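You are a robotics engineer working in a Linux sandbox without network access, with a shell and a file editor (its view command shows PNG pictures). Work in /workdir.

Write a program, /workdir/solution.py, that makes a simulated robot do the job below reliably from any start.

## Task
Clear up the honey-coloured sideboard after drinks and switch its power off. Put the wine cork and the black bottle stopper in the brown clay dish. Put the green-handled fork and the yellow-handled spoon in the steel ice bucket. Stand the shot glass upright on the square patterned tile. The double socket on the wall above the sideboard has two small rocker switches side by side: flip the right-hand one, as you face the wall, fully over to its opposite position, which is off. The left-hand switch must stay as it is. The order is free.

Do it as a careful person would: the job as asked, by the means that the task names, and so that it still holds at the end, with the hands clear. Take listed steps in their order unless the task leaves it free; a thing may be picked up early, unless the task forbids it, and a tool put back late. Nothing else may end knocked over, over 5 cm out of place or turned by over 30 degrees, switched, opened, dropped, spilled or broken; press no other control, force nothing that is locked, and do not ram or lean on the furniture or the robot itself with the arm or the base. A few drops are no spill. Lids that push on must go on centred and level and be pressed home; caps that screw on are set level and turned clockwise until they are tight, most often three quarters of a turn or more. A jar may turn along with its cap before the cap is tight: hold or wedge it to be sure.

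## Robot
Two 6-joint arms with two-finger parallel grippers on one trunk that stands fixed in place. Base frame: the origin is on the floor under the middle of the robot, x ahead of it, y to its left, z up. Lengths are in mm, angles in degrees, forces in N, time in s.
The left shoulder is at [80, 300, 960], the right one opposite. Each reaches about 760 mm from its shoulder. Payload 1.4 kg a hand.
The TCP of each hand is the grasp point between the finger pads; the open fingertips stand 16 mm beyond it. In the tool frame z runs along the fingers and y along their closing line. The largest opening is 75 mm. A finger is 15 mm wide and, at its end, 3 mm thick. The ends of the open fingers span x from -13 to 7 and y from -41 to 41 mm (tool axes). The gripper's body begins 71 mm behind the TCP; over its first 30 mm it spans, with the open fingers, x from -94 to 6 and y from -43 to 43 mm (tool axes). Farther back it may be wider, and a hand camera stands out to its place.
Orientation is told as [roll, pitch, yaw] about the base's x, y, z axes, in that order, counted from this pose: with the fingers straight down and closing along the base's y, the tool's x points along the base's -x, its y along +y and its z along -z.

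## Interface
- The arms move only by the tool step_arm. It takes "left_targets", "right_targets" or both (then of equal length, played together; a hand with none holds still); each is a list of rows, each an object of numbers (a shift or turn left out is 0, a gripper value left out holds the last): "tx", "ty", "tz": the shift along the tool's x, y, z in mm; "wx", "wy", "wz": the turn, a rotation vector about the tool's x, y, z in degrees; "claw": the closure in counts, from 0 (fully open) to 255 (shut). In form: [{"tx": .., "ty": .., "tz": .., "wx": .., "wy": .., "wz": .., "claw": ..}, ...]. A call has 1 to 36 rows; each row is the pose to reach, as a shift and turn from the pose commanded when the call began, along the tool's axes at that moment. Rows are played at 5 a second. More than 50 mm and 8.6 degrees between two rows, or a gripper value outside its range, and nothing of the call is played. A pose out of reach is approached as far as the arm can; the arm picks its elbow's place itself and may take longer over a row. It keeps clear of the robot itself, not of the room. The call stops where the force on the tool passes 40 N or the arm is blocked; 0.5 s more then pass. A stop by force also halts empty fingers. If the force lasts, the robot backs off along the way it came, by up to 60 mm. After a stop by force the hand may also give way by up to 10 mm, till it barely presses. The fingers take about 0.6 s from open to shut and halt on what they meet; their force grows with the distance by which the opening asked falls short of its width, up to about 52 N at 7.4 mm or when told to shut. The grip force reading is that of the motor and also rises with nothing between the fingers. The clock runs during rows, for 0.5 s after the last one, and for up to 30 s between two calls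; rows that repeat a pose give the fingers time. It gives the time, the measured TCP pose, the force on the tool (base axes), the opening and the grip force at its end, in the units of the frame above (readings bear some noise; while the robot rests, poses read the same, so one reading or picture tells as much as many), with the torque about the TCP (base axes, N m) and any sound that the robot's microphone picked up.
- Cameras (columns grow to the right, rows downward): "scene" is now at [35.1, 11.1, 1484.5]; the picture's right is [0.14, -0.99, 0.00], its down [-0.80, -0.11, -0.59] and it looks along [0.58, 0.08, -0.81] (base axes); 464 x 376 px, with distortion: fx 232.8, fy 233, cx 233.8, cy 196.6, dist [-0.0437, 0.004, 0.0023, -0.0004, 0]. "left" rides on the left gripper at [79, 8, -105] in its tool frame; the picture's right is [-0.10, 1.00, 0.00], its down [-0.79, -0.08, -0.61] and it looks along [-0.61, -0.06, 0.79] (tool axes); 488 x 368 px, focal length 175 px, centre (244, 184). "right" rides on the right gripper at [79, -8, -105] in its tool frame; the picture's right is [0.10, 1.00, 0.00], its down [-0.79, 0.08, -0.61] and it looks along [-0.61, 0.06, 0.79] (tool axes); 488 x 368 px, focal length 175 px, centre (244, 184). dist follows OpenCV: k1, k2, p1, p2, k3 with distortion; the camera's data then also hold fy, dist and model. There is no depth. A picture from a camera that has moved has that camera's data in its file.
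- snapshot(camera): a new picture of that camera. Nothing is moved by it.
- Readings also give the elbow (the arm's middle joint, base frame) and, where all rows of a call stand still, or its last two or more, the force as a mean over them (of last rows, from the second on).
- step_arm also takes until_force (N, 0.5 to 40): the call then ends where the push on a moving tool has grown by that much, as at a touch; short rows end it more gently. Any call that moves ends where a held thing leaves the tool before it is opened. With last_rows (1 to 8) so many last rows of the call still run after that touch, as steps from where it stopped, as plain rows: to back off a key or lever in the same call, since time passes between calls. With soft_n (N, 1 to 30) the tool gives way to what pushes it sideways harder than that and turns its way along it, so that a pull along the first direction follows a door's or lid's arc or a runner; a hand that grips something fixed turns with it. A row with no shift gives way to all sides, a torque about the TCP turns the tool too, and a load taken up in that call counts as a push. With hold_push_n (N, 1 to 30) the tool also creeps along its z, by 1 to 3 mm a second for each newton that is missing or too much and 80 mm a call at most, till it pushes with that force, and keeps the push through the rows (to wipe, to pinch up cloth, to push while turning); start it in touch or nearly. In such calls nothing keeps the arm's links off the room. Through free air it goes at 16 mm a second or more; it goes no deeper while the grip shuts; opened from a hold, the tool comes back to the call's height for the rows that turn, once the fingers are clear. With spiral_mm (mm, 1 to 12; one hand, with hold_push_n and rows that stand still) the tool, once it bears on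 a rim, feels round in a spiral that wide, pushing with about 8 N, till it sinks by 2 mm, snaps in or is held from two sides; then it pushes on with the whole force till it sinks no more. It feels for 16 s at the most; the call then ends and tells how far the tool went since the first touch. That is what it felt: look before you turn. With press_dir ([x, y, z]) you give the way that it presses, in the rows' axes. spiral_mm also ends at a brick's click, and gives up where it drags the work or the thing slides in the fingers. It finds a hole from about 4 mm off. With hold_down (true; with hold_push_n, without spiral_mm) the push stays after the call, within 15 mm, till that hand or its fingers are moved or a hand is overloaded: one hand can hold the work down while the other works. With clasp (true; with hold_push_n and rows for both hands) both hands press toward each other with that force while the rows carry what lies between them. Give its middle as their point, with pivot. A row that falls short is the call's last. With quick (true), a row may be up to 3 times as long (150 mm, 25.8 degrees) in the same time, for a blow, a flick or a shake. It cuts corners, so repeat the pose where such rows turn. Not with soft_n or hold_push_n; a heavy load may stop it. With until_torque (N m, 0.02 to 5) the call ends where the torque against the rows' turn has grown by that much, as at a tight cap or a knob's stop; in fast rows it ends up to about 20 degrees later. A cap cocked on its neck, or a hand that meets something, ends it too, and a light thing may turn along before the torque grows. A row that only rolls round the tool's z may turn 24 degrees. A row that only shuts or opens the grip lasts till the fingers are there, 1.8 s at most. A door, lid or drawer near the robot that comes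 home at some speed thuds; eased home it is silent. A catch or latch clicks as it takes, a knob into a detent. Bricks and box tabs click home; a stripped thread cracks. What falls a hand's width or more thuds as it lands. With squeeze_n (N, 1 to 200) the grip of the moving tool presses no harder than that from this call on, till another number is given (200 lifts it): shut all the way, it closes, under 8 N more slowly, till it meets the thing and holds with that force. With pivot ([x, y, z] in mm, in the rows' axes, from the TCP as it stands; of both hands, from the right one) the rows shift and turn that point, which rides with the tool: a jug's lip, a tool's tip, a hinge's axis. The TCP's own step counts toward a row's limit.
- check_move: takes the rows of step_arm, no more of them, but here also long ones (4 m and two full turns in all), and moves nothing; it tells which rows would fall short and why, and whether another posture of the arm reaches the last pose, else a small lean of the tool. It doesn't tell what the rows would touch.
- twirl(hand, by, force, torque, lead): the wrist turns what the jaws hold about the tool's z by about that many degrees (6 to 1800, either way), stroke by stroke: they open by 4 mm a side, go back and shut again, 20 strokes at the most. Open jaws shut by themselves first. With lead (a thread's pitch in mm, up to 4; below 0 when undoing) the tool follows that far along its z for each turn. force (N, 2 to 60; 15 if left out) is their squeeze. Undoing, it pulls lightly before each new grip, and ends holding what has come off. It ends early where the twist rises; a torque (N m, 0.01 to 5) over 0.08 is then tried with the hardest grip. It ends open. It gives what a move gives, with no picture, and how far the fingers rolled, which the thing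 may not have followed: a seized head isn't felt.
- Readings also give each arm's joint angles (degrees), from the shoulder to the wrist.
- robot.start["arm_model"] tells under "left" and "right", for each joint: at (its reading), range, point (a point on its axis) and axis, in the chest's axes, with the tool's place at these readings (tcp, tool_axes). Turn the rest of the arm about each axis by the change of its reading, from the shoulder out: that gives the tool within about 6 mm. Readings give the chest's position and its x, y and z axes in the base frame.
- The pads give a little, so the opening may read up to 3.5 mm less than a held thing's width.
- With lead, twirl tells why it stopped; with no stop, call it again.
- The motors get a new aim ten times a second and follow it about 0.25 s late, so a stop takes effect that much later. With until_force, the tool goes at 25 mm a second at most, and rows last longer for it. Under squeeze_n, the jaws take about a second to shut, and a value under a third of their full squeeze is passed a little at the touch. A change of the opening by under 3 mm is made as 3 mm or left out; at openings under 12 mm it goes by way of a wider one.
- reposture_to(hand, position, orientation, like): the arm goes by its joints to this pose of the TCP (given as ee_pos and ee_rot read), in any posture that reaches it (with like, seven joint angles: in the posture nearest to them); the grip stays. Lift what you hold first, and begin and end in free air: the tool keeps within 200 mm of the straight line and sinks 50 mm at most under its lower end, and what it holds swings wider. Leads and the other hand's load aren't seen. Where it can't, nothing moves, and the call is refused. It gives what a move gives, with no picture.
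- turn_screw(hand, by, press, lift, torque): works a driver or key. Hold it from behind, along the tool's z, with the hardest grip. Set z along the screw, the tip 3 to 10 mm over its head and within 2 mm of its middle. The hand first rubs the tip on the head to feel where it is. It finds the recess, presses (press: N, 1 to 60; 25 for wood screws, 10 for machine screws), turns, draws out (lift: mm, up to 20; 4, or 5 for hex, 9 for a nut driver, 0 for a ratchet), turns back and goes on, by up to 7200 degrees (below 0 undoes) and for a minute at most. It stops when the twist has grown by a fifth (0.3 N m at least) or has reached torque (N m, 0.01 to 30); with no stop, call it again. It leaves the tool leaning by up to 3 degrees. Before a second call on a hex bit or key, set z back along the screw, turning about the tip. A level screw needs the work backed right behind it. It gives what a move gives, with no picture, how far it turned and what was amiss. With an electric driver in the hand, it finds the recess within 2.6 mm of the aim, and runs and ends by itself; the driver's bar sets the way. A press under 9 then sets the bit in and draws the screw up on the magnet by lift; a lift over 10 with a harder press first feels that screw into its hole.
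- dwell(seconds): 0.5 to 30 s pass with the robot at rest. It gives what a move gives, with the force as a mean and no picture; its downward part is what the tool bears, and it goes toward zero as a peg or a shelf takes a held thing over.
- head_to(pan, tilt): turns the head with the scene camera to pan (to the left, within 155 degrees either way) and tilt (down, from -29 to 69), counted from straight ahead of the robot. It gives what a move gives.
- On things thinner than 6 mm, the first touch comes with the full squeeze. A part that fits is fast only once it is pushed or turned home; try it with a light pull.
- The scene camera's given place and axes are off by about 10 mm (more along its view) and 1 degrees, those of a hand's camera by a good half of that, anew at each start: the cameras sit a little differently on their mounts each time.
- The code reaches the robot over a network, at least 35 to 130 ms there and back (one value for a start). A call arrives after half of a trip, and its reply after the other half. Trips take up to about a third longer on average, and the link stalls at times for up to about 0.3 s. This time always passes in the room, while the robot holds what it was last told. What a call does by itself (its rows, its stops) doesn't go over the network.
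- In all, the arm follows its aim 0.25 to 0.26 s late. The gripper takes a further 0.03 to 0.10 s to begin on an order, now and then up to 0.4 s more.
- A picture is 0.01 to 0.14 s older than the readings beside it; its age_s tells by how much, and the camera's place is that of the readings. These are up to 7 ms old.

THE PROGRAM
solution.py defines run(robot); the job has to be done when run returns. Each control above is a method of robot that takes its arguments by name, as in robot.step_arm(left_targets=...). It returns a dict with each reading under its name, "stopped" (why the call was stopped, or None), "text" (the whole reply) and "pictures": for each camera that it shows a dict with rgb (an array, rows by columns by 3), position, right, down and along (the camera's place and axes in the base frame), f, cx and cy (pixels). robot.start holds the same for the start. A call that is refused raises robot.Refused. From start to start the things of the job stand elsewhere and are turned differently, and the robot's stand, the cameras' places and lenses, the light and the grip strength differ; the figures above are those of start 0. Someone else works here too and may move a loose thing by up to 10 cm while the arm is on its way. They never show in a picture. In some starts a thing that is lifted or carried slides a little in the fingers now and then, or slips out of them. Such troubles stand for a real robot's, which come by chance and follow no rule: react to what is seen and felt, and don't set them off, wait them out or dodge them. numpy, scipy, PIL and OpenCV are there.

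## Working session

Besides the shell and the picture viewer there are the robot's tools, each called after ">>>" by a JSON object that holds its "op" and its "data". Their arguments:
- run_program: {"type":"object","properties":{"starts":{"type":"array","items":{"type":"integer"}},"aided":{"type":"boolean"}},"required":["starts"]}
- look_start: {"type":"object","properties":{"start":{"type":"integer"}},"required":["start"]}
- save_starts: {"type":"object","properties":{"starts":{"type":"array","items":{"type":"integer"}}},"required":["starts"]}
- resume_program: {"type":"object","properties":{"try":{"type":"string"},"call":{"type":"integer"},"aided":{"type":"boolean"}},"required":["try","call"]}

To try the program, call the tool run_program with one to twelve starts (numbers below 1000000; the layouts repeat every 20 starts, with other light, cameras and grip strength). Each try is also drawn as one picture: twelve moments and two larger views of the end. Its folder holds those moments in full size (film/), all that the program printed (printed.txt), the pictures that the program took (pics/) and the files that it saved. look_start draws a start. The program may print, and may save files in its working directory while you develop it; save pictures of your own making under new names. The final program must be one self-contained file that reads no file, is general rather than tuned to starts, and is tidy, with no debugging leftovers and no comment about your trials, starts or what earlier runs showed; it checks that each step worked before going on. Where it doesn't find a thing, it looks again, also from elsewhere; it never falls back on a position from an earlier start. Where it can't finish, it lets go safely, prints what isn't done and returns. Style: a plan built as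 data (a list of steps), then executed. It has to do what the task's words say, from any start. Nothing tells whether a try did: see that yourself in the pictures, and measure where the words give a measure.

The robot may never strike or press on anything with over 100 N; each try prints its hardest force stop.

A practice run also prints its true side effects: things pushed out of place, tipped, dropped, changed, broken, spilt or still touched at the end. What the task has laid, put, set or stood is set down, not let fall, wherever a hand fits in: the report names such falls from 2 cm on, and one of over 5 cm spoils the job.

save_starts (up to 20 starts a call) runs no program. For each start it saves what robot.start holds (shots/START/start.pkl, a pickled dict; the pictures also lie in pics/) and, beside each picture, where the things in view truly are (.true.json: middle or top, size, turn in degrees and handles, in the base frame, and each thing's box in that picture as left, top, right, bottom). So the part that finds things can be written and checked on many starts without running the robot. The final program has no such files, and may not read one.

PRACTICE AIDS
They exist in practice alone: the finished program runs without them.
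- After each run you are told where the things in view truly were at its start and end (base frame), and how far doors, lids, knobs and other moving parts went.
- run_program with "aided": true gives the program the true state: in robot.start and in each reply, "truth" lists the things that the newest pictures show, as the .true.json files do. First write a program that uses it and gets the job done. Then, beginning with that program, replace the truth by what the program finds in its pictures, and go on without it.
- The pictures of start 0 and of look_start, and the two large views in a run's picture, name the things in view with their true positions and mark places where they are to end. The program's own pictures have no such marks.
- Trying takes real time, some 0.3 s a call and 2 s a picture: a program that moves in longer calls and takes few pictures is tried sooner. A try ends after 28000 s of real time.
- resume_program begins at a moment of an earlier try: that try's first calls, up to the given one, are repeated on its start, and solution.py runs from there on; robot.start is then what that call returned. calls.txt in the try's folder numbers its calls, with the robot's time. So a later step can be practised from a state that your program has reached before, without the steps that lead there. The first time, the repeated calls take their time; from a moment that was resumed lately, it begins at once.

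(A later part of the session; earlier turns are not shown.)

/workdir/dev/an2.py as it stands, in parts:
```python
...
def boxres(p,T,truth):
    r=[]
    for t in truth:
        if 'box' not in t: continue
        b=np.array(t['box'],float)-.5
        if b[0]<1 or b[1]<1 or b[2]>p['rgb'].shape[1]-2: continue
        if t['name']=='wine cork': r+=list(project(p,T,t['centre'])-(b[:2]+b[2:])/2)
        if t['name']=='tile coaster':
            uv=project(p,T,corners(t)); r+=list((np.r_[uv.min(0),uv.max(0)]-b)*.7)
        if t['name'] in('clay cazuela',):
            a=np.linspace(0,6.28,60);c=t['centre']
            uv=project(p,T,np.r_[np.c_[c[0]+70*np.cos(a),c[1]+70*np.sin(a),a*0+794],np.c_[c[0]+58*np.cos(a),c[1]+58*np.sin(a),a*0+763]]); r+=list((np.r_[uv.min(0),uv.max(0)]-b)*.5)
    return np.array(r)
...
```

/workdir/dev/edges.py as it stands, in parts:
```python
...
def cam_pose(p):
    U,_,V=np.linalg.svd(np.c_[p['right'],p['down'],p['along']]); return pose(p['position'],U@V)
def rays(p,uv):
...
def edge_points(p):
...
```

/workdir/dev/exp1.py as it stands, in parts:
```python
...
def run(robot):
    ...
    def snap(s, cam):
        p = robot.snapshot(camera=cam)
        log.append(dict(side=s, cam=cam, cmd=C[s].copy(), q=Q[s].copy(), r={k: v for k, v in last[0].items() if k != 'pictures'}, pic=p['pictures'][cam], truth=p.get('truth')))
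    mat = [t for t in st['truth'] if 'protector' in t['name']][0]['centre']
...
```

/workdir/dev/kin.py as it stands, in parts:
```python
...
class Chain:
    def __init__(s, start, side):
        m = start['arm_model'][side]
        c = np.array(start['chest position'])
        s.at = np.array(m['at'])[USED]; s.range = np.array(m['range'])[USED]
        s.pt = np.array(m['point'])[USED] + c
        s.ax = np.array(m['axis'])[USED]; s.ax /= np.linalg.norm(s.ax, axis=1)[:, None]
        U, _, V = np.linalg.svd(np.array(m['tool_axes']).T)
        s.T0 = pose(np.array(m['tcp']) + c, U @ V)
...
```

View /workdir/view/a.png

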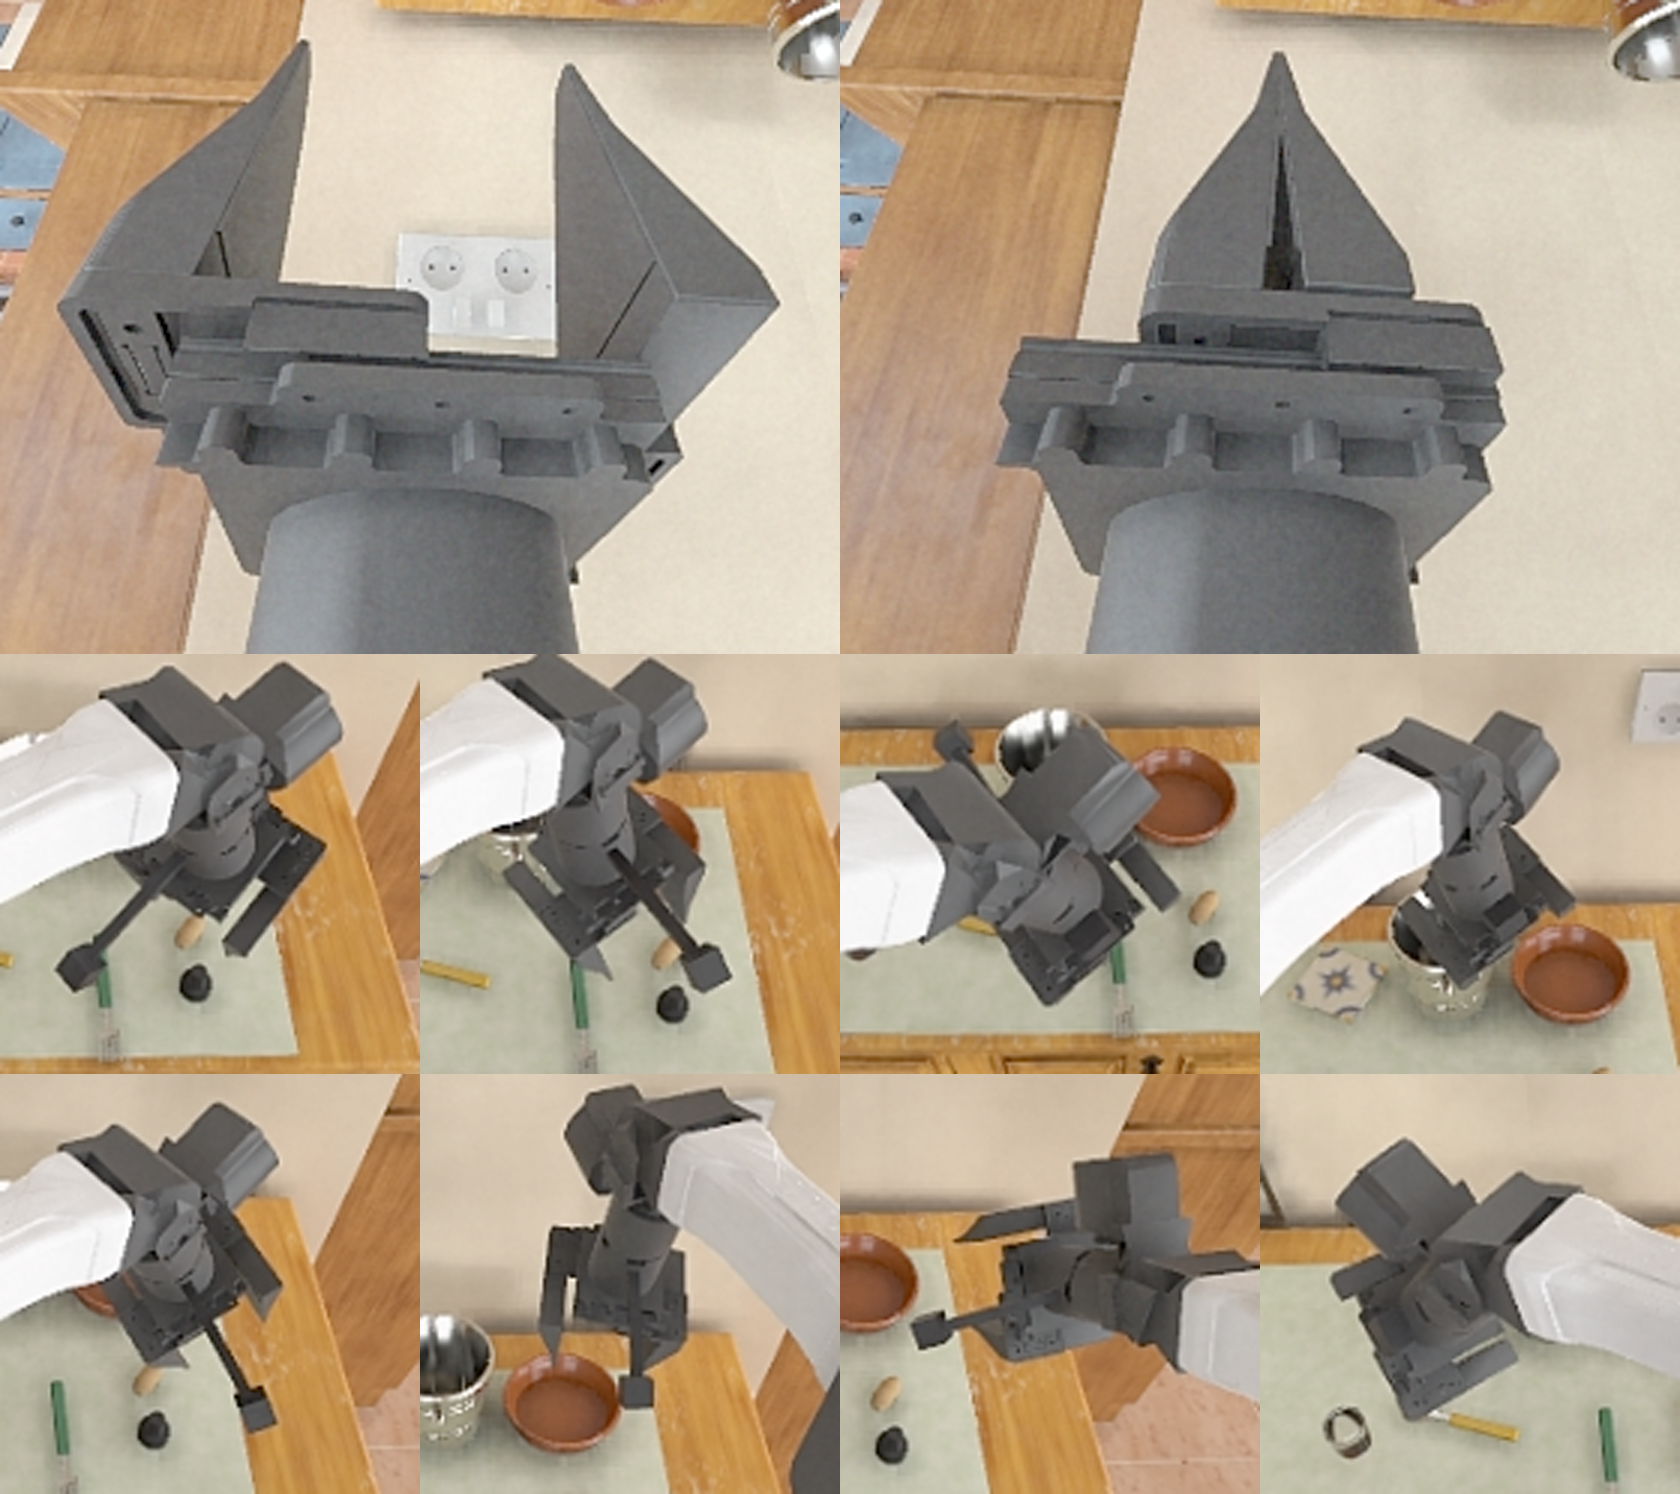

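```bash
cd /workdir; mkdir -p src; cat > src/10_base.py <<'E'
"""Clear the sideboard and switch off the right-hand socket switch.

The green mat is the reference for everything: the head camera and both arms are calibrated on its edges.
Things are found with the head camera, measured again with a hand camera just before they are touched, and
each step is checked by sight and by the grip. Lengths are in mm, angles in degrees.
"""
from dataclasses import dataclass, replace

import cv2
import numpy as np
from scipy import ndimage
from scipy.optimize import least_squares
from scipy.spatial.transform import Rotation

TOP = 763.0                              # height of the mat's surface
MAT_DEPTH, MAT_LENGTH = 348.0, 1190.0
UP = np.array([0.0, 0.0, 1.0])
FINGERS_DOWN = np.diag([-1.0, 1.0, -1.0])
FULL_OPEN = 75.0


class Setback(Exception):
    """A step did not work out; it may be tried again after a fresh look."""


# ---------------------------------------------------------------- geometry

def turn(vector):
    return Rotation.from_rotvec(vector, degrees=True).as_matrix()


def turn_vector(matrix):
    return Rotation.from_matrix(matrix).as_rotvec(degrees=True)


def about(axis, angles):
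    """Rotation matrices about the x, y or z axis (0, 1, 2)."""
    angles = np.radians(angles)
    i, j = (axis + 1) % 3, (axis + 2) % 3
    matrix = np.zeros(np.shape(angles) + (3, 3))
    matrix[..., axis, axis] = 1
    matrix[..., i, i] = matrix[..., j, j] = np.cos(angles)
    matrix[..., j, i] = np.sin(angles)
    matrix[..., i, j] = -np.sin(angles)
    return matrix


def pose(position, axes=np.eye(3)):
    position = np.asarray(position, float)
    result = np.zeros(np.broadcast_shapes(position.shape[:-1], axes.shape[:-2]) + (4, 4))
    result[..., :3, :3], result[..., :3, 3], result[..., 3, 3] = axes, position, 1
    return result


def inverse(poses):
    axes = np.swapaxes(poses[..., :3, :3], -1, -2)
    return pose(-(axes @ poses[..., :3, 3:])[..., 0], axes)


def carry(poses, points):
    """The points (n by 3) as seen from outside each of the poses."""
    return np.asarray(points, float) @ np.swapaxes(poses[..., :3, :3], -1, -2) + poses[..., None, :3, 3]


def shifted(poses, shift):
    return pose(poses[..., :3, 3] + shift, poses[..., :3, :3])


def unit(vectors):
    return vectors / np.maximum(np.linalg.norm(vectors, axis=-1, keepdims=True), 1e-9)


def heading(angles):
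    angles = np.radians(angles)
    return np.stack([np.cos(angles), np.sin(angles), np.zeros_like(angles)], -1)


def bearing(vectors):
    return np.degrees(np.arctan2(vectors[..., 1], vectors[..., 0]))


def wrap(angles):
    return (angles + 180) % 360 - 180


def combinations(*values):
    """Every combination of the values, as one flat array for each of them."""
    return [grid.ravel().astype(float) for grid in np.meshgrid(*values, indexing='ij')]


def squared_up(axes):
    left, _, right = np.linalg.svd(axes)
    return left @ right


def sample(image, pixels):
    """The image's values at the pixels (..., 2), interpolated."""
    where = [pixels[..., 1], pixels[..., 0]]
    if image.ndim == 2:
        return ndimage.map_coordinates(image, where, order=1, mode='nearest')
    return np.stack([sample(image[..., c], pixels) for c in range(image.shape[2])], -1)


# ---------------------------------------------------------------- cameras

class View:
    """One picture, with the pose of its camera as stated and as corrected."""

    def __init__(self, picture):
        self.rgb = picture['rgb'].astype(np.float32)
        axes = np.column_stack([picture['right'], picture['down'], picture['along']])
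        self.stated = self.pose = pose(picture['position'], squared_up(axes))
        self.focal = np.array([picture['f'], picture.get('fy', picture['f'])], float)
        self.centre = np.array([picture['cx'], picture['cy']], float) - 0.5
        self.distortion = np.array(picture.get('dist', np.zeros(5)), float)
        self.hidden = np.zeros(self.rgb.shape[:2], bool)

    @property
    def eye(self):
        return self.pose[:3, 3]

    def project(self, points):
        local = (np.asarray(points, float) - self.eye) @ self.pose[:3, :3]
        depth = np.maximum(local[..., 2], 1.0)
        x, y = local[..., 0] / depth, local[..., 1] / depth
        if self.distortion.any():
            k1, k2, p1, p2, k3 = self.distortion
            r = np.minimum(x * x + y * y, 3.0)
            gain = 1 + r * (k1 + r * (k2 + r * k3))
            x, y = (x * gain + 2 * p1 * x * y + p2 * (r + 2 * x * x),
                    y * gain + 2 * p2 * x * y + p1 * (r + 2 * y * y))
        return np.stack([x, y], -1) * self.focal + self.centre

    def rays(self, pixels):
        """Unit rays through the pixels, in the camera's own axes."""
        flat = (np.asarray(pixels, float).reshape(-1, 1, 2) - self.centre) / self.focal
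        flat = cv2.undistortPoints(flat, np.eye(3), self.distortion)[:, 0]
        return unit(np.column_stack([flat, np.ones(len(flat))]))

    def on_plane(self, pixels, point, normal=UP):
        rays = self.rays(pixels) @ self.pose[:3, :3].T
        return self.eye + rays * ((point - self.eye) @ normal / (rays @ normal))[:, None]

    def shows(self, pixels):
        """Which of the pixels lie in the picture and are not covered by the robot."""
        height, width = self.hidden.shape
        u, v = np.moveaxis(np.rint(np.clip(pixels, -1, 2000)).astype(int), -1, 0)
        inside = (u >= 1) & (v >= 1) & (u < width - 1) & (v < height - 1)
        return inside & ~self.hidden[np.clip(v, 0, height - 1), np.clip(u, 0, width - 1)]


class Mat:
    """The mat. Its frame lies at its front right corner, x toward the wall and y along it."""

    def __init__(self, corner, yaw):
        self.frame = pose([corner[0], corner[1], TOP], about(2, yaw))
        self.inward, self.along = self.frame[:3, 0], self.frame[:3, 1]
        self.edge_points = carry(self.frame, [[0, 0, 0], [MAT_DEPTH, 0, 0], [0, 0, 0]])
        self.edge_ways = np.array([self.along, self.along, self.inward])
        self.edge_outsides = np.array([-self.inward, self.inward, -self.along])

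    def point(self, x, y, z=0.0):
        return np.stack(np.broadcast_arrays(x, y, z), -1) @ self.frame[:3, :3].T + self.frame[:3, 3]

    def local(self, points):
        return (np.asarray(points, float) - self.frame[:3, 3]) @ self.frame[:3, :3]

    def border_distance(self, points):
        """How far inside the mat's outline the points lie."""
        x, y, _ = np.moveaxis(self.local(points), -1, 0)
        return np.minimum(np.minimum(x, MAT_DEPTH - x), np.minimum(y, MAT_LENGTH - y))

    def edge_planes(self, edges, cameras):
        """Normals of the planes through each camera and edge, in the camera's axes."""
        normals = unit(np.cross(self.edge_points[edges] - cameras[..., :3, 3], self.edge_ways[edges]))
        return (normals[..., None, :] @ cameras[..., :3, :3])[..., 0, :]

    def sight_edges(self, view, tolerance):
        """Finds the mat's edges near where they are expected; gives (edge, ray) twice for each one seen."""
        pixels, outward = border_pixels(view)
        if len(pixels) < 20:
            return []
        rays = view.rays(pixels)
        across = unit(np.cross(rays, view.rays(pixels + outward[:, ::-1] * [-1, 1])))
        across *= np.sign(np.sum(across * view.rays(pixels + outward), 1))[:, None]
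        chance, sightings = np.random.default_rng(0), []
        for edge in range(3):
            plane = self.edge_planes(edge, view.pose)
            plane *= np.sign(plane @ (self.edge_outsides[edge] @ view.pose[:3, :3]))
            near = rays[(np.abs(rays @ plane) < np.radians(tolerance)) & (across @ plane > 0.93)]
            if len(near) < 25:
                continue
            trials = np.cross(*near[chance.integers(len(near), size=(2, 300))])
            trials = unit(trials[np.linalg.norm(trials, axis=1) > 0.05])
            trials = trials[np.abs(trials @ plane) > np.cos(np.radians(tolerance + 1))]
            if not len(trials):
                continue
            fitting = np.abs(trials @ near.T) < 0.004
            line = near[fitting[fitting.sum(1).argmax()]]
            if len(line) >= 25:
                middle = line.mean(0)
                _, spread, ways = np.linalg.svd(line - middle, full_matrices=False)
                half = ways[0] * spread[0] / np.sqrt(len(line))
                sightings += [(edge, middle + half), (edge, middle - half)]
        return sightings


def chromaticity(rgb):
    """Brightness, red over green and green over blue; the latter two do not depend on the first."""
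    total = rgb.sum(-1) + 1
    return total / 3, (rgb[..., 0] - rgb[..., 1]) / total, (rgb[..., 1] - rgb[..., 2]) / total


def looks_like_mat(rgb):
    bright, red, yellow = chromaticity(rgb)
    return (bright > 65) & (red < 0.012) & (red > -0.06) & (yellow > 0.005) & (yellow < 0.1)


def border_pixels(view):
    """Pixels where the mat's colour turns into that of wood, with the direction toward the wood."""
    smooth = cv2.GaussianBlur(view.rgb, (0, 0), 0.8)
    warmth = smooth[..., 0] - smooth[..., 1] / 2 - smooth[..., 2] / 2
    slope = np.dstack([cv2.Sobel(warmth, cv2.CV_32F, 1, 0), cv2.Sobel(warmth, cv2.CV_32F, 0, 1)]) / 8
    strength = np.linalg.norm(slope, axis=2)
    v, u = np.nonzero(strength > 5)
    pixels, outward = np.column_stack([u, v]).astype(float), unit(slope[v, u])
    before, here, after = sample(strength, pixels - outward), strength[v, u], sample(strength, pixels + outward)
    keep = ((here >= before) & (here > after) & (chromaticity(sample(smooth, pixels + 2.5 * outward))[1] > 0.06)
            & looks_like_mat(sample(smooth, pixels - 3 * outward))
            & looks_like_mat(sample(smooth, pixels - 6 * outward)))
    peak = 0.5 * (before - after) / np.minimum(before - 2 * here + after, -1e-6)
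    return (pixels + peak[:, None] * outward)[keep], outward[keep]


def find_fingertips(views, expected):
    """The pixels of both open fingertips: the ends of the dark shape that stays put in all the views."""
    zoom = 4
    steady = np.median([view.rgb.max(2) for view in views], axis=0).astype(np.float32)
    tips = []
    for u, v in np.rint(expected).astype(int):
        left, top = u - 35, v - 35
        patch = cv2.resize(steady[top:v + 45, left:u + 35], None, fx=zoom, fy=zoom, interpolation=cv2.INTER_CUBIC)
        level = (np.percentile(patch[50 * zoom:], 10) + np.median(patch[:45 * zoom])) / 2
        labels, _ = ndimage.label(patch < level)
        roots = labels[-1][labels[-1] > 0]
        if not len(roots):
            return None
        finger = labels == np.bincount(roots).argmax()
        row = np.nonzero(finger.any(1))[0][0]
        columns = np.nonzero(finger[min(row + 2 * zoom, len(finger) - 1)])[0]
        if row == 0 or len(columns) > 10 * zoom:
            return None
        tips.append([left + (columns.mean() + 0.5) / zoom - 0.5, top + row / zoom - 0.5])
    return np.array(tips)
E
cat > src/20_kin.py <<'E'


# ---------------------------------------------------------------- the arm's model

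class Linkage:
    """Kinematics of one arm, with the errors of its readings as learnt from its camera.

    Joint values are, in this order: swing, shoulder, elbow, wrist pitch, wrist yaw and roll.
    """

    JOINTS = [0, 1, 3, 4, 5, 6]
    SIGHTED_TIPS = np.array([[4.0, -39.0, 15.5], [4.0, 39.0, 15.5]])
    # Expected sizes of the errors: joint zeros, base shift, base turn, camera shift, camera turn.
    SPREAD = np.array([0.5, 0.6, 0.6, 3, 2.5, 3.5, 20, 15, 6, 0.4, 0.5, 0.8, 6, 6, 9, 0.5, 0.5, 0.5])

    def __init__(self, start, side):
        model = start['arm_model'][side]
        chest = pose(start['chest position'], squared_up(np.array(start['chest axes']).T))
        points = carry(chest, model['point'])[self.JOINTS]
        axes = unit(np.array(model['axis'])[self.JOINTS] @ chest[:3, :3].T)
        tool = chest @ pose(model['tcp'], squared_up(np.array(model['tool_axes']).T))
        wrist = points[5] + axes[5] * ((points[4] - points[5]) @ axes[5])
        self.shoulder = np.array([points[0, 0], points[0, 1], points[1, 2]])
        self.offset = np.linalg.norm(points[1] - self.shoulder)
        self.upper, self.fore, self.link = np.linalg.norm(np.diff([*points[1:4], wrist], axis=0), axis=1)
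        self.wrist_in_tool = carry(inverse(tool), [wrist])[0]
        now = self.nominal_joints(tool)
        frames = about(2, now[0])
        signs = np.sign(np.sum(axes * [UP, *[frames[:, 1]] * 3, frames[:, 0], tool[:3, 2]], 1))
        ends = now[:, None] + signs[:, None] * (np.array(model['range']) - np.c_[model['at']])[self.JOINTS]
        self.low, self.high = ends.min(1), ends.max(1)
        self.stated_mount = inverse(tool) @ View(start['pictures'][side]).stated
        self.errors = np.zeros(len(self.SPREAD))
        self.sightings, self.tips = [], None

    def nominal_joints(self, tools):
        """Joint values for tool poses by the maker's model; NaN where the arm is too short."""
        wrist = tools[..., :3, 3] + tools[..., :3, :3] @ self.wrist_in_tool - self.shoulder
        swing = bearing(wrist)
        axes = about(2, -swing) @ tools[..., :3, :3]
        lean = np.arctan2(axes[..., 0, 2], -axes[..., 2, 2])
        yaw = np.degrees(np.arcsin(np.clip(axes[..., 1, 2], -1, 1)))
        out = np.hypot(wrist[..., 0], wrist[..., 1]) - self.offset - self.link * np.sin(lean)
        rise = wrist[..., 2] + self.link * np.cos(lean)
        cosine = (out ** 2 + rise ** 2 - self.upper ** 2 - self.fore ** 2) / (2 * self.upper * self.fore)
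        elbow = np.arccos(np.where(np.abs(cosine) <= 1, cosine, np.nan))
        shoulder = np.arctan2(out, rise) - np.arctan2(self.fore * np.sin(elbow), self.upper + self.fore * cosine)
        rest = FINGERS_DOWN @ about(0, -yaw) @ about(1, np.degrees(lean)) @ axes
        pitches = np.degrees([shoulder, elbow, np.pi - lean - shoulder - elbow])
        return np.stack([swing, *pitches, yaw, bearing(rest[..., 0])], -1)

    def skeleton(self, joints):
        """Shoulder, elbow and wrist pitch joint (..., 3, 3), and the tool pose, by the maker's model."""
        swing = about(2, joints[..., 0])
        pitches = np.radians(np.cumsum(joints[..., 1:4], -1))
        links = np.stack([np.sin(pitches), 0 * pitches, np.cos(pitches)], -1)
        links = links * [[self.upper], [self.fore], [self.link]]
        flat = np.cumsum(np.concatenate([0 * links[..., :1, :] + [self.offset, 0, 0], links], -2), -2)
        points = flat @ np.swapaxes(swing, -1, -2) + self.shoulder
        axes = (swing @ about(1, np.degrees(pitches[..., 2]) - 180) @ about(0, joints[..., 4])
                @ FINGERS_DOWN @ about(2, joints[..., 5]))
        return points[..., :3, :], pose(points[..., 3, :] - axes @ self.wrist_in_tool, axes)

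    def nominal_tool(self, joints):
        return self.skeleton(joints)[1]

    @staticmethod
    def gravity(joints):
        """Rough torque of the arm's own weight on each joint, in N m."""
        upper, fore, hand = np.moveaxis(np.radians(np.cumsum(joints[..., 1:4], -1)), -1, 0)
        yaw = np.radians(joints[..., 4])
        wrist = (0.9 + 0.6 * np.cos(yaw)) * np.sin(hand) + 0.18 * np.cos(hand)
        elbow = wrist + 5.1 * np.sin(fore)
        side = 0.6 * np.sin(yaw) * np.cos(hand)
        return np.stack([0 * yaw, elbow + 8.2 * np.sin(upper), elbow, wrist, side, 0 * yaw], -1)

    def sag(self, joints):
        """How far the links hang beyond their motors, through flex and play."""
        torque = self.gravity(joints)
        return torque * FLEX + np.tanh(torque / 0.08) * PLAY

    def base(self, errors):
        return pose(self.shoulder + errors[6:9], turn(errors[9:12] + BASE_SAG)) @ pose(-self.shoulder)

    def mount(self, errors=None):
        errors = self.errors if errors is None else errors
        return self.stated_mount @ pose(errors[12:15], turn(errors[15:18]))

    def tool(self, joints, errors=None):
        """Where the tool truly is when the motors stand at these values."""
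        errors = self.errors if errors is None else errors
        return self.base(errors) @ self.nominal_tool(joints + errors[:6] + self.sag(joints))

    def bones(self, joints):
        return carry(self.base(self.errors), self.skeleton(joints + self.errors[:6] + self.sag(joints))[0])

    def joints(self, tools):
        """Motor values that truly bring the tool to these poses; NaN where there are none."""
        wanted = self.nominal_joints(inverse(self.base(self.errors)) @ tools) - self.errors[:6]
        return wanted - self.sag(wanted - self.sag(wanted) / 2)

    def slack(self, joints):
        """How many degrees the tightest joint is from its end; negative where out of reach."""
        return np.nan_to_num(np.minimum(joints - self.low, self.high - joints).min(-1), nan=-90.0)

    def place_view(self, view):
        view.pose = self.tool(view.joints) @ self.mount()

    def learn(self, mat):
        """Fits the errors to all sightings of the mat's edges and of the fingertips."""
        if not self.sightings:
            return
        joints, edges, rays = (np.array(column) for column in zip(*self.sightings))

        def misfit(scaled):
            errors = scaled * self.SPREAD
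            mount = self.mount(errors)
            parts = [np.sum(mat.edge_planes(edges, self.tool(joints, errors) @ mount) * rays, 1) / 0.002]
            if self.tips is not None:
                parts.append((unit(carry(inverse(mount), self.SIGHTED_TIPS)) - self.tips).ravel() / 0.001)
            return np.concatenate(parts)

        scaled = self.errors / self.SPREAD
        for softness in (30, 6, 1.5):
            for _ in range(3):
                weights = 1 / np.sqrt(1 + (misfit(scaled) / softness) ** 2)
                weights[len(edges):] = 1
                scaled = least_squares(lambda x: np.r_[misfit(x) * weights, x], scaled, max_nfev=3).x
        self.errors = scaled * self.SPREAD
        return np.abs(misfit(scaled))


FLEX = np.array([0, 0.04, 0.02, 0.28, 0.24, 0])
PLAY = np.array([0, 0, 0, 0.5, 0.08, 0])
BASE_SAG = np.array([0, -0.8, 0])
E
cat > dev/lib.py <<'E'
import glob,sys,pickle,numpy as np
np.set_printoptions(precision=2,suppress=True,linewidth=200)
def load(upto='99'):
    g={'__name__':'__main__'}
    for f in sorted(glob.glob('/workdir/src/*.py')):
        if f.split('/')[-1][:2]<=upto: exec(compile(open(f).read(),f,'exec'),g)
    return g
E
cat > dev/an6.py <<'E'
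from lib import *
G=load('20');globals().update({k:v for k,v in G.items() if not k.startswith('__')})
data=[]
for r in (1,4,9,13):
    L=pickle.load(open(f'/workdir/runs/003_start{r}/log.pkl','rb'))
    m=[t for t in L['start']['truth'] if 'protector' in t['name']][0]['centre'];mat=Mat([m[0]-174,m[1]-595],0)
    for s in('left','right'):
        k=Linkage(L['start'],s);V=[]
        for e in L['log']:
            if e['cam']==s:
                v=View(e['pic']);v.joints=k.nominal_joints(v.stated@inverse(k.stated_mount));v.e=e;V.append(v)
        if r==1: print(k.low,k.high,k.upper,k.fore,k.link,k.offset,k.wrist_in_tool,np.abs(k.nominal_tool(V[5].joints)@k.stated_mount-V[5].stated).max(),V[-1].e['r'][s+'_opening'])
        exp=V[0].project(carry(V[0].stated@inverse(k.stated_mount),k.SIGHTED_TIPS))
        tips=find_fingertips(V[1:8],exp);t2=find_fingertips(V[8:15],exp)
        for tol in (9,2):
            k.sightings=[]
            for v in V[:-2]:
                k.place_view(v);k.sightings+=[(v.joints,e,d) for e,d in mat.sight_edges(v,tol)]
            res=k.learn(mat)
        M=k.mount();ry=V[0].rays(tips)@M[:3,:3].T
        at16=M[:3,3]+ry*((15.5-M[2,3])/ry[:,2])[:,None]
        print(r,s,'res',np.median(res).round(2),np.percentile(res,90).round(2),(res>5).sum(),'tipdiff',np.abs(tips-t2).max().round(1),'tips@16',at16[:,:2].ravel(),'err',k.errors.round(1))
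        k.tips=V[0].rays(tips);data.append((k,mat,V))
pickle.dump([(k.__dict__,mat.__dict__,[(v.joints,v.e['q'],v.e['cmd']) for v in V]) for k,mat,V in data],open('/workdir/dev/cal.pkl','wb'))
E
cd dev; time python3 an6.py
```

```text
[-173.    -87.98  -11.79  -74.23  -88.   -118.  ] [148.   118.02 161.21 101.77  88.   118.  ] 263.99115515486506 252.1560429575306 74.02341954810257 20.0 [ -43.98    0.   -166.25] 1.1368683772161603e-13 37.0
1 left res 0.4 0.95 2 tipdiff 0.2 tips@16 [  5.43 -39.43   6.53  39.73] err [-0.1 -0.   0.1 -0.7  1.3 -3.   0.2  1.1  0.9  0.   0.3 -0.2  3.5  4.7  5.6  0.  -0.2 -0.3]
[-148.    -87.99  -11.77  -74.23  -88.   -118.  ] [173.   118.01 161.23 101.77  88.   118.  ] 263.99232943401967 252.22016176348785 74.03014676594267 20.000249998437518 [ -43.96    0.03 -166.25] 5.684341886080802e-14 37.0
1 right res 0.64 2.28 2 tipdiff 0.2 tips@16 [  8.19 -38.14   7.28  39.02] err [-0.1  1.2  0.3 -2.   1.6 -2.4 -5.  -0.5  8.3  0.1 -0.4 -0.2  1.7 -5.   0.1 -0.7  0.5  0.3]
4 left res 0.46 2.23 2 tipdiff 0.2 tips@16 [  6.23 -39.13   6.9   38.16] err [ 0.   0.6  0.7  0.7 -0.5  5.4  7.6 -0.2  4.5 -0.2 -0.1  0.1 -1.7  1.   3.  -0.2  0.1  0.3]
4 right res 0.74 3.02 5 tipdiff 0.1 tips@16 [  9.31 -36.86   8.39  38.77] err [  0.1   0.7   1.6  -1.4  -1.3   3.    1.5   0.9  11.1   0.2  -0.5   0.2   0.8  -2.2 -15.    0.3  -0.1   0. ]
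9 left res 0.62 2.16 4 tipdiff 0.2 tips@16 [ 10.63 -36.22  10.65  38.58] err [ 0.1  0.5  0.9 -2.8 -0.3  1.7 -8.   3.3 10.2 -0.3  0.   0.2  1.8 -1.8  2.   0.6  0.1  0.1]
9 right res 1.05 4.26 6 tipdiff 0.2 tips@16 [  9.37 -38.31   9.21  37.83] err [-0.2  1.  -0.6  6.8  1.6  0.7 28.7 -2.8  3.8  0.3  0.4 -0.4  1.1 -3.8 13.6  0.1 -0.3 -0.2]
13 left res 0.65 3.54 2 tipdiff 0.2 tips@16 [  9.27 -37.78   9.98  37.62] err [ 0.2  0.2  1.   1.2 -1.1  0.3  9.1  4.3  9.2 -0.1  0.3  0.4 -1.2  2.  14.   0.2 -0.1 -0. ]
13 right res 1.15 3.33 1 tipdiff 0.2 tips@16 [ 10.23 -37.8    9.36  37.54] err [ 0.1  1.1  0.2  2.7 -1.8  0.5 13.5  2.7 10.9  0.  -0.   0.3  4.  -1.   6.9 -0.1  0.3  0.2]
real	0m9.710s
user	0m8.494s
sys	0m0.894s
```

```bash
cd /workdir/dev; cat > an7.py <<'E'
from lib import *
G=load('20');globals().update({k:v for k,v in G.items() if not k.startswith('__')})
D=[]
for kd,md,vs in pickle.load(open('cal.pkl','rb')):
    k=Linkage.__new__(Linkage);k.__dict__=kd;m=Mat.__new__(Mat);m.__dict__=md
    J,E,R=(np.array(c) for c in zip(*k.sightings))
    d=np.zeros(6);dirs={}
    for a,b in zip([vs[0]]+vs,vs):
        d=np.where(np.abs(b[0]-a[0])>.7,np.sign(b[0]-a[0]),d);dirs[tuple(b[0])]=d
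    D.append((k,m,J,E,R,np.array([dirs[tuple(j)] for j in J])))
SH=dict(flex=[.3]*6,play=[.5]*6,back=[.3]*6,bs=[1]*3,mat=[3]*3,tip=[3,1.5],w=[.2,.2])
def fit(use):
    idx={};n=0
    for u in use: idx[u]=slice(n,n+len(SH[u]));n+=len(SH[u])
    def f(x):
        z=lambda u:x[idx[u]]*SH[u] if u in idx else np.zeros(len(SH[u]))
        out=[]
        G['BASE_SAG']=z('bs')
        for j,(k,m,J,E,R,dr) in enumerate(D):
            er=x[n+18*j:n+18*j+18]*k.SPREAD;g=k.gravity(J)
            g[:,3]+=z('w')[0]*np.cos(np.radians(J[:,1:4].sum(1)))+z('w')[1]*np.cos(np.radians(J[:,1:4].sum(1)))*np.cos(np.radians(J[:,5]))
            T=k.base(er)@k.nominal_tool(J+er[:6]+g*z('flex')+np.tanh(g/.08)*z('play')+dr*z('back'))@k.mount(er)
            N=unit(np.cross(m.edge_points[E]+(m.edge_outsides*z('mat')[:,None])[E]-T[:,:3,3],m.edge_ways[E]))
            out.append(np.einsum('ni,nij,nj->n',N,T[:,:3,:3],R)/.002)
            tp=k.SIGHTED_TIPS+[[z('tip')[0],-z('tip')[1],0],[z('tip')[0],z('tip')[1],0]]
            out.append((unit(carry(inverse(k.mount(er)),tp))-k.tips).ravel()/.001)
        return np.concatenate(out)
    x=np.r_[np.zeros(n),np.concatenate([d[0].errors/d[0].SPREAD for d in D])]
    for s in (6,1.5,1,1):
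        w=1/np.sqrt(1+(f(x)/s)**2);x=least_squares(lambda x:np.r_[f(x)*w,x],x,max_nfev=2).x
    r=np.abs(f(x));print(use,np.median(r).round(2),np.percentile(r,90).round(2),(r>5).sum());print('   ',{u:(x[idx[u]]*SH[u]).round(2).tolist() for u in use})
    return x[n:].reshape(-1,18)*Linkage.SPREAD
fit(['flex','play','bs','tip'])
fit(['flex','play','back','bs','tip','w'])
print(fit(['flex','play','back','bs','tip','w','mat']).round(1))
# friction lag
X=[];Y=[]
for (kd,md,vs),d in zip(pickle.load(open('cal.pkl','rb')),D):
    k=d[0];c=[k.nominal_joints(v[2]) for v in vs]
    for i in range(2,len(vs)-2):
        X.append(np.r_[c[i]-c[i-1],k.gravity(c[i])]);Y.append(c[i]-vs[i][0])
X=np.array(X);Y=np.array(Y)
for j in range(6):
    ok=np.abs(X[:,j])>4;s=np.sign(X[ok,j]);g=X[ok,6+j];A=np.c_[s,s*np.abs(g),g,s*0+1];co=np.linalg.lstsq(A,Y[ok,j],rcond=None)[0]
    print('lag',j,co,'rms',np.std(A@co-Y[ok,j]).round(2),'g',g.min().round(1),g.max().round(1))
E
time python3 an7.py
```

```text
['flex', 'play', 'bs', 'tip'] 0.46 1.7 9
    {'flex': [0.0, 0.06, 0.08, 0.29, -0.01, -0.0], 'play': [0.0, -0.09, 0.02, 0.02, 0.18, 0.0], 'bs': [-0.03, -0.74, -0.05], 'tip': [1.91, 0.27]}
['flex', 'play', 'back', 'bs', 'tip', 'w'] 0.25 0.86 12
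    {'flex': [0.0, 0.06, 0.04, 0.29, 0.03, 0.0], 'play': [-0.0, 0.09, 0.01, 0.04, 0.13, -0.0], 'back': [-0.14, -0.04, -0.01, -0.02, -0.05, -0.02], 'bs': [-0.07, -0.76, -0.12], 'tip': [1.92, 0.3], 'w': [-0.01, -0.08]}
['flex', 'play', 'back', 'bs', 'tip', 'w', 'mat'] 0.25 0.85 12
    {'flex': [0.0, 0.05, 0.04, 0.27, 0.04, 0.0], 'play': [-0.0, 0.21, -0.05, 0.04, 0.13, 0.0], 'back': [-0.14, -0.04, -0.01, -0.02, -0.05, -0.02], 'bs': [-0.06, -0.8, -0.12], 'tip': [2.0, 0.34], 'w': [-0.01, -0.08], 'mat': [0.97, -0.21, 0.03]}
[[ -0.1  -0.1   0.2  -0.6   1.4  -3.8  -1.8   1.3   2.6   0.    0.2  -0.3   3.7   5.    6.4   0.2  -0.5   0.3]
 [ -0.2   0.   -0.3  -0.8   2.2  -2.   -4.9   0.    2.9  -0.3   0.2  -0.4   0.4  -3.5  -1.5  -0.8   0.8  -0.2]
 [  0.    0.    0.3   1.6  -0.5   4.8   8.7   0.2   0.7  -0.   -0.1   0.   -0.6   1.8   0.8  -0.2  -0.1   0.6]
 [  0.1   0.1   0.2   0.4  -1.    3.7   2.1  -0.1  -0.4  -0.   -0.4   0.2  -1.4   0.6 -19.3   0.3   0.3  -0.5]
 [  0.1  -0.1  -0.1  -1.3  -0.4   1.7  -6.2  -0.9   0.9   0.1   0.    0.2   0.5   3.2  -1.7   0.8   0.4   0. ]
 [ -0.1   0.4  -0.4   7.1   1.7   1.   28.1  -4.4  -3.6   0.3  -0.   -0.2   0.8  -0.3  11.5   0.4  -0.2  -0.3]
 [  0.   -0.1   0.2   2.7  -0.8  -0.7  11.8   2.9  -1.2  -0.    0.    0.1  -0.4   5.5  10.8   0.   -0.3   0.4]
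 [  0.1   0.1  -0.2   3.8  -1.3   0.8  14.5   1.7  -1.7   0.   -0.1   0.3   4.2   2.8   3.4  -0.1   0.3  -0.3]]
lag 0 [ 0.17  0.    0.   -0.02] rms 0.18 g -0.0 -0.0
lag 1 [ 0.31  0.04 -0.01  0.01] rms 0.36 g 3.0 12.9
lag 2 [ 0.65 -0.05  0.31 -1.77] rms 0.57 g 4.8 6.1
lag 3 [ 0.1   0.41 -0.16  0.11] rms 0.38 g -0.2 1.0
lag 4 [ 0.31  0.19 -0.19  0.02] rms 0.16 g -0.1 0.1
lag 5 [ 0.32  0.    0.   -0.  ] rms 0.18 g -0.0 -0.0
real	0m10.976s
user	0m12.150s
sys	0m0.074s
```

```bash
cd /workdir; python3 - <<'E'
import re
s=open('src/20_kin.py').read()
s=s[:s.index('\n\nFLEX = ')]
s=s.replace("""    SIGHTED_TIPS = np.array([[4.0, -39.0, 15.5], [4.0, 39.0, 15.5]])
""","""    SIGHTED_TIPS = np.array([[6.0, -39.3, 15.5], [6.0, 39.3, 15.5]])
    FLEX = np.array([0, 0.06, 0.04, 0.29, 0.1, 0])        # degrees per N m
    BASE_SAG = np.array([0, -0.76, 0])
""").replace("[0.5, 0.6, 0.6, 3, 2.5, 3.5, 20, 15, 6, 0.4, 0.5, 0.8, 6, 6, 9, 0.5, 0.5, 0.5]","[0.3, 0.3, 0.3, 3, 2.5, 3.5, 20, 15, 3, 0.25, 0.25, 0.8, 4, 4, 10, 0.5, 0.5, 0.5]")
s=s.replace('''        """How far the links hang beyond their motors, through flex and play."""
        torque = self.gravity(joints)
        return torque * FLEX + np.tanh(torque / 0.08) * PLAY
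''','''        """How far the links hang beyond their motors."""
        return self.gravity(joints) * self.FLEX
''').replace("+ BASE_SAG","+ self.BASE_SAG").replace("wanted - self.sag(wanted - self.sag(wanted) / 2)","wanted - self.sag(wanted)")
open('src/20_kin.py','w').write(s)
import pickle,cv2,numpy as np
C={}
for r in (1,4,9,13):
    for e in pickle.load(open(f'runs/003_start{r}/log.pkl','rb'))['log']:
        if e['cam']=='scene': continue
        for t in e['truth']:
            b=t.get('box')
            if b and b[0]>5 and b[1]>5 and b[2]<483 and b[3]<250 and (b[3]<165 or b[2]<110 or b[0]>380): C.setdefault(t['name'],[]).append(((b[2]-b[0])*(b[3]-b[1]),b,e['pic']['rgb'],r))
rows=[]
for n in ('bottle stopper','wine cork','shot glass','ice bucket','tapas fork','coffee spoon'):
    ims=[]
    for _,b,im,r in sorted(C[n],key=lambda c:-c[0])[:14:2]:
        h=max(b[2]-b[0],b[3]-b[1])//2+6;u=(b[0]+b[2])//2;v=(b[1]+b[3])//2
        im=cv2.copyMakeBorder(im[...,::-1],150,150,150,150,0)[v+150-h:v+150+h,u+150-h:u+150+h]
        ims.append(cv2.resize((255*(im/255.)**.8).astype(np.uint8),(240,240),interpolation=cv2.INTER_CUBIC))
    rows.append(np.hstack(ims))
cv2.imwrite('view/a.png',np.vstack(rows))
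E
```

```text
Traceback (most recent call last):
  File "<stdin>", line 27, in <module>
KeyError: 'bottle stopper'
```

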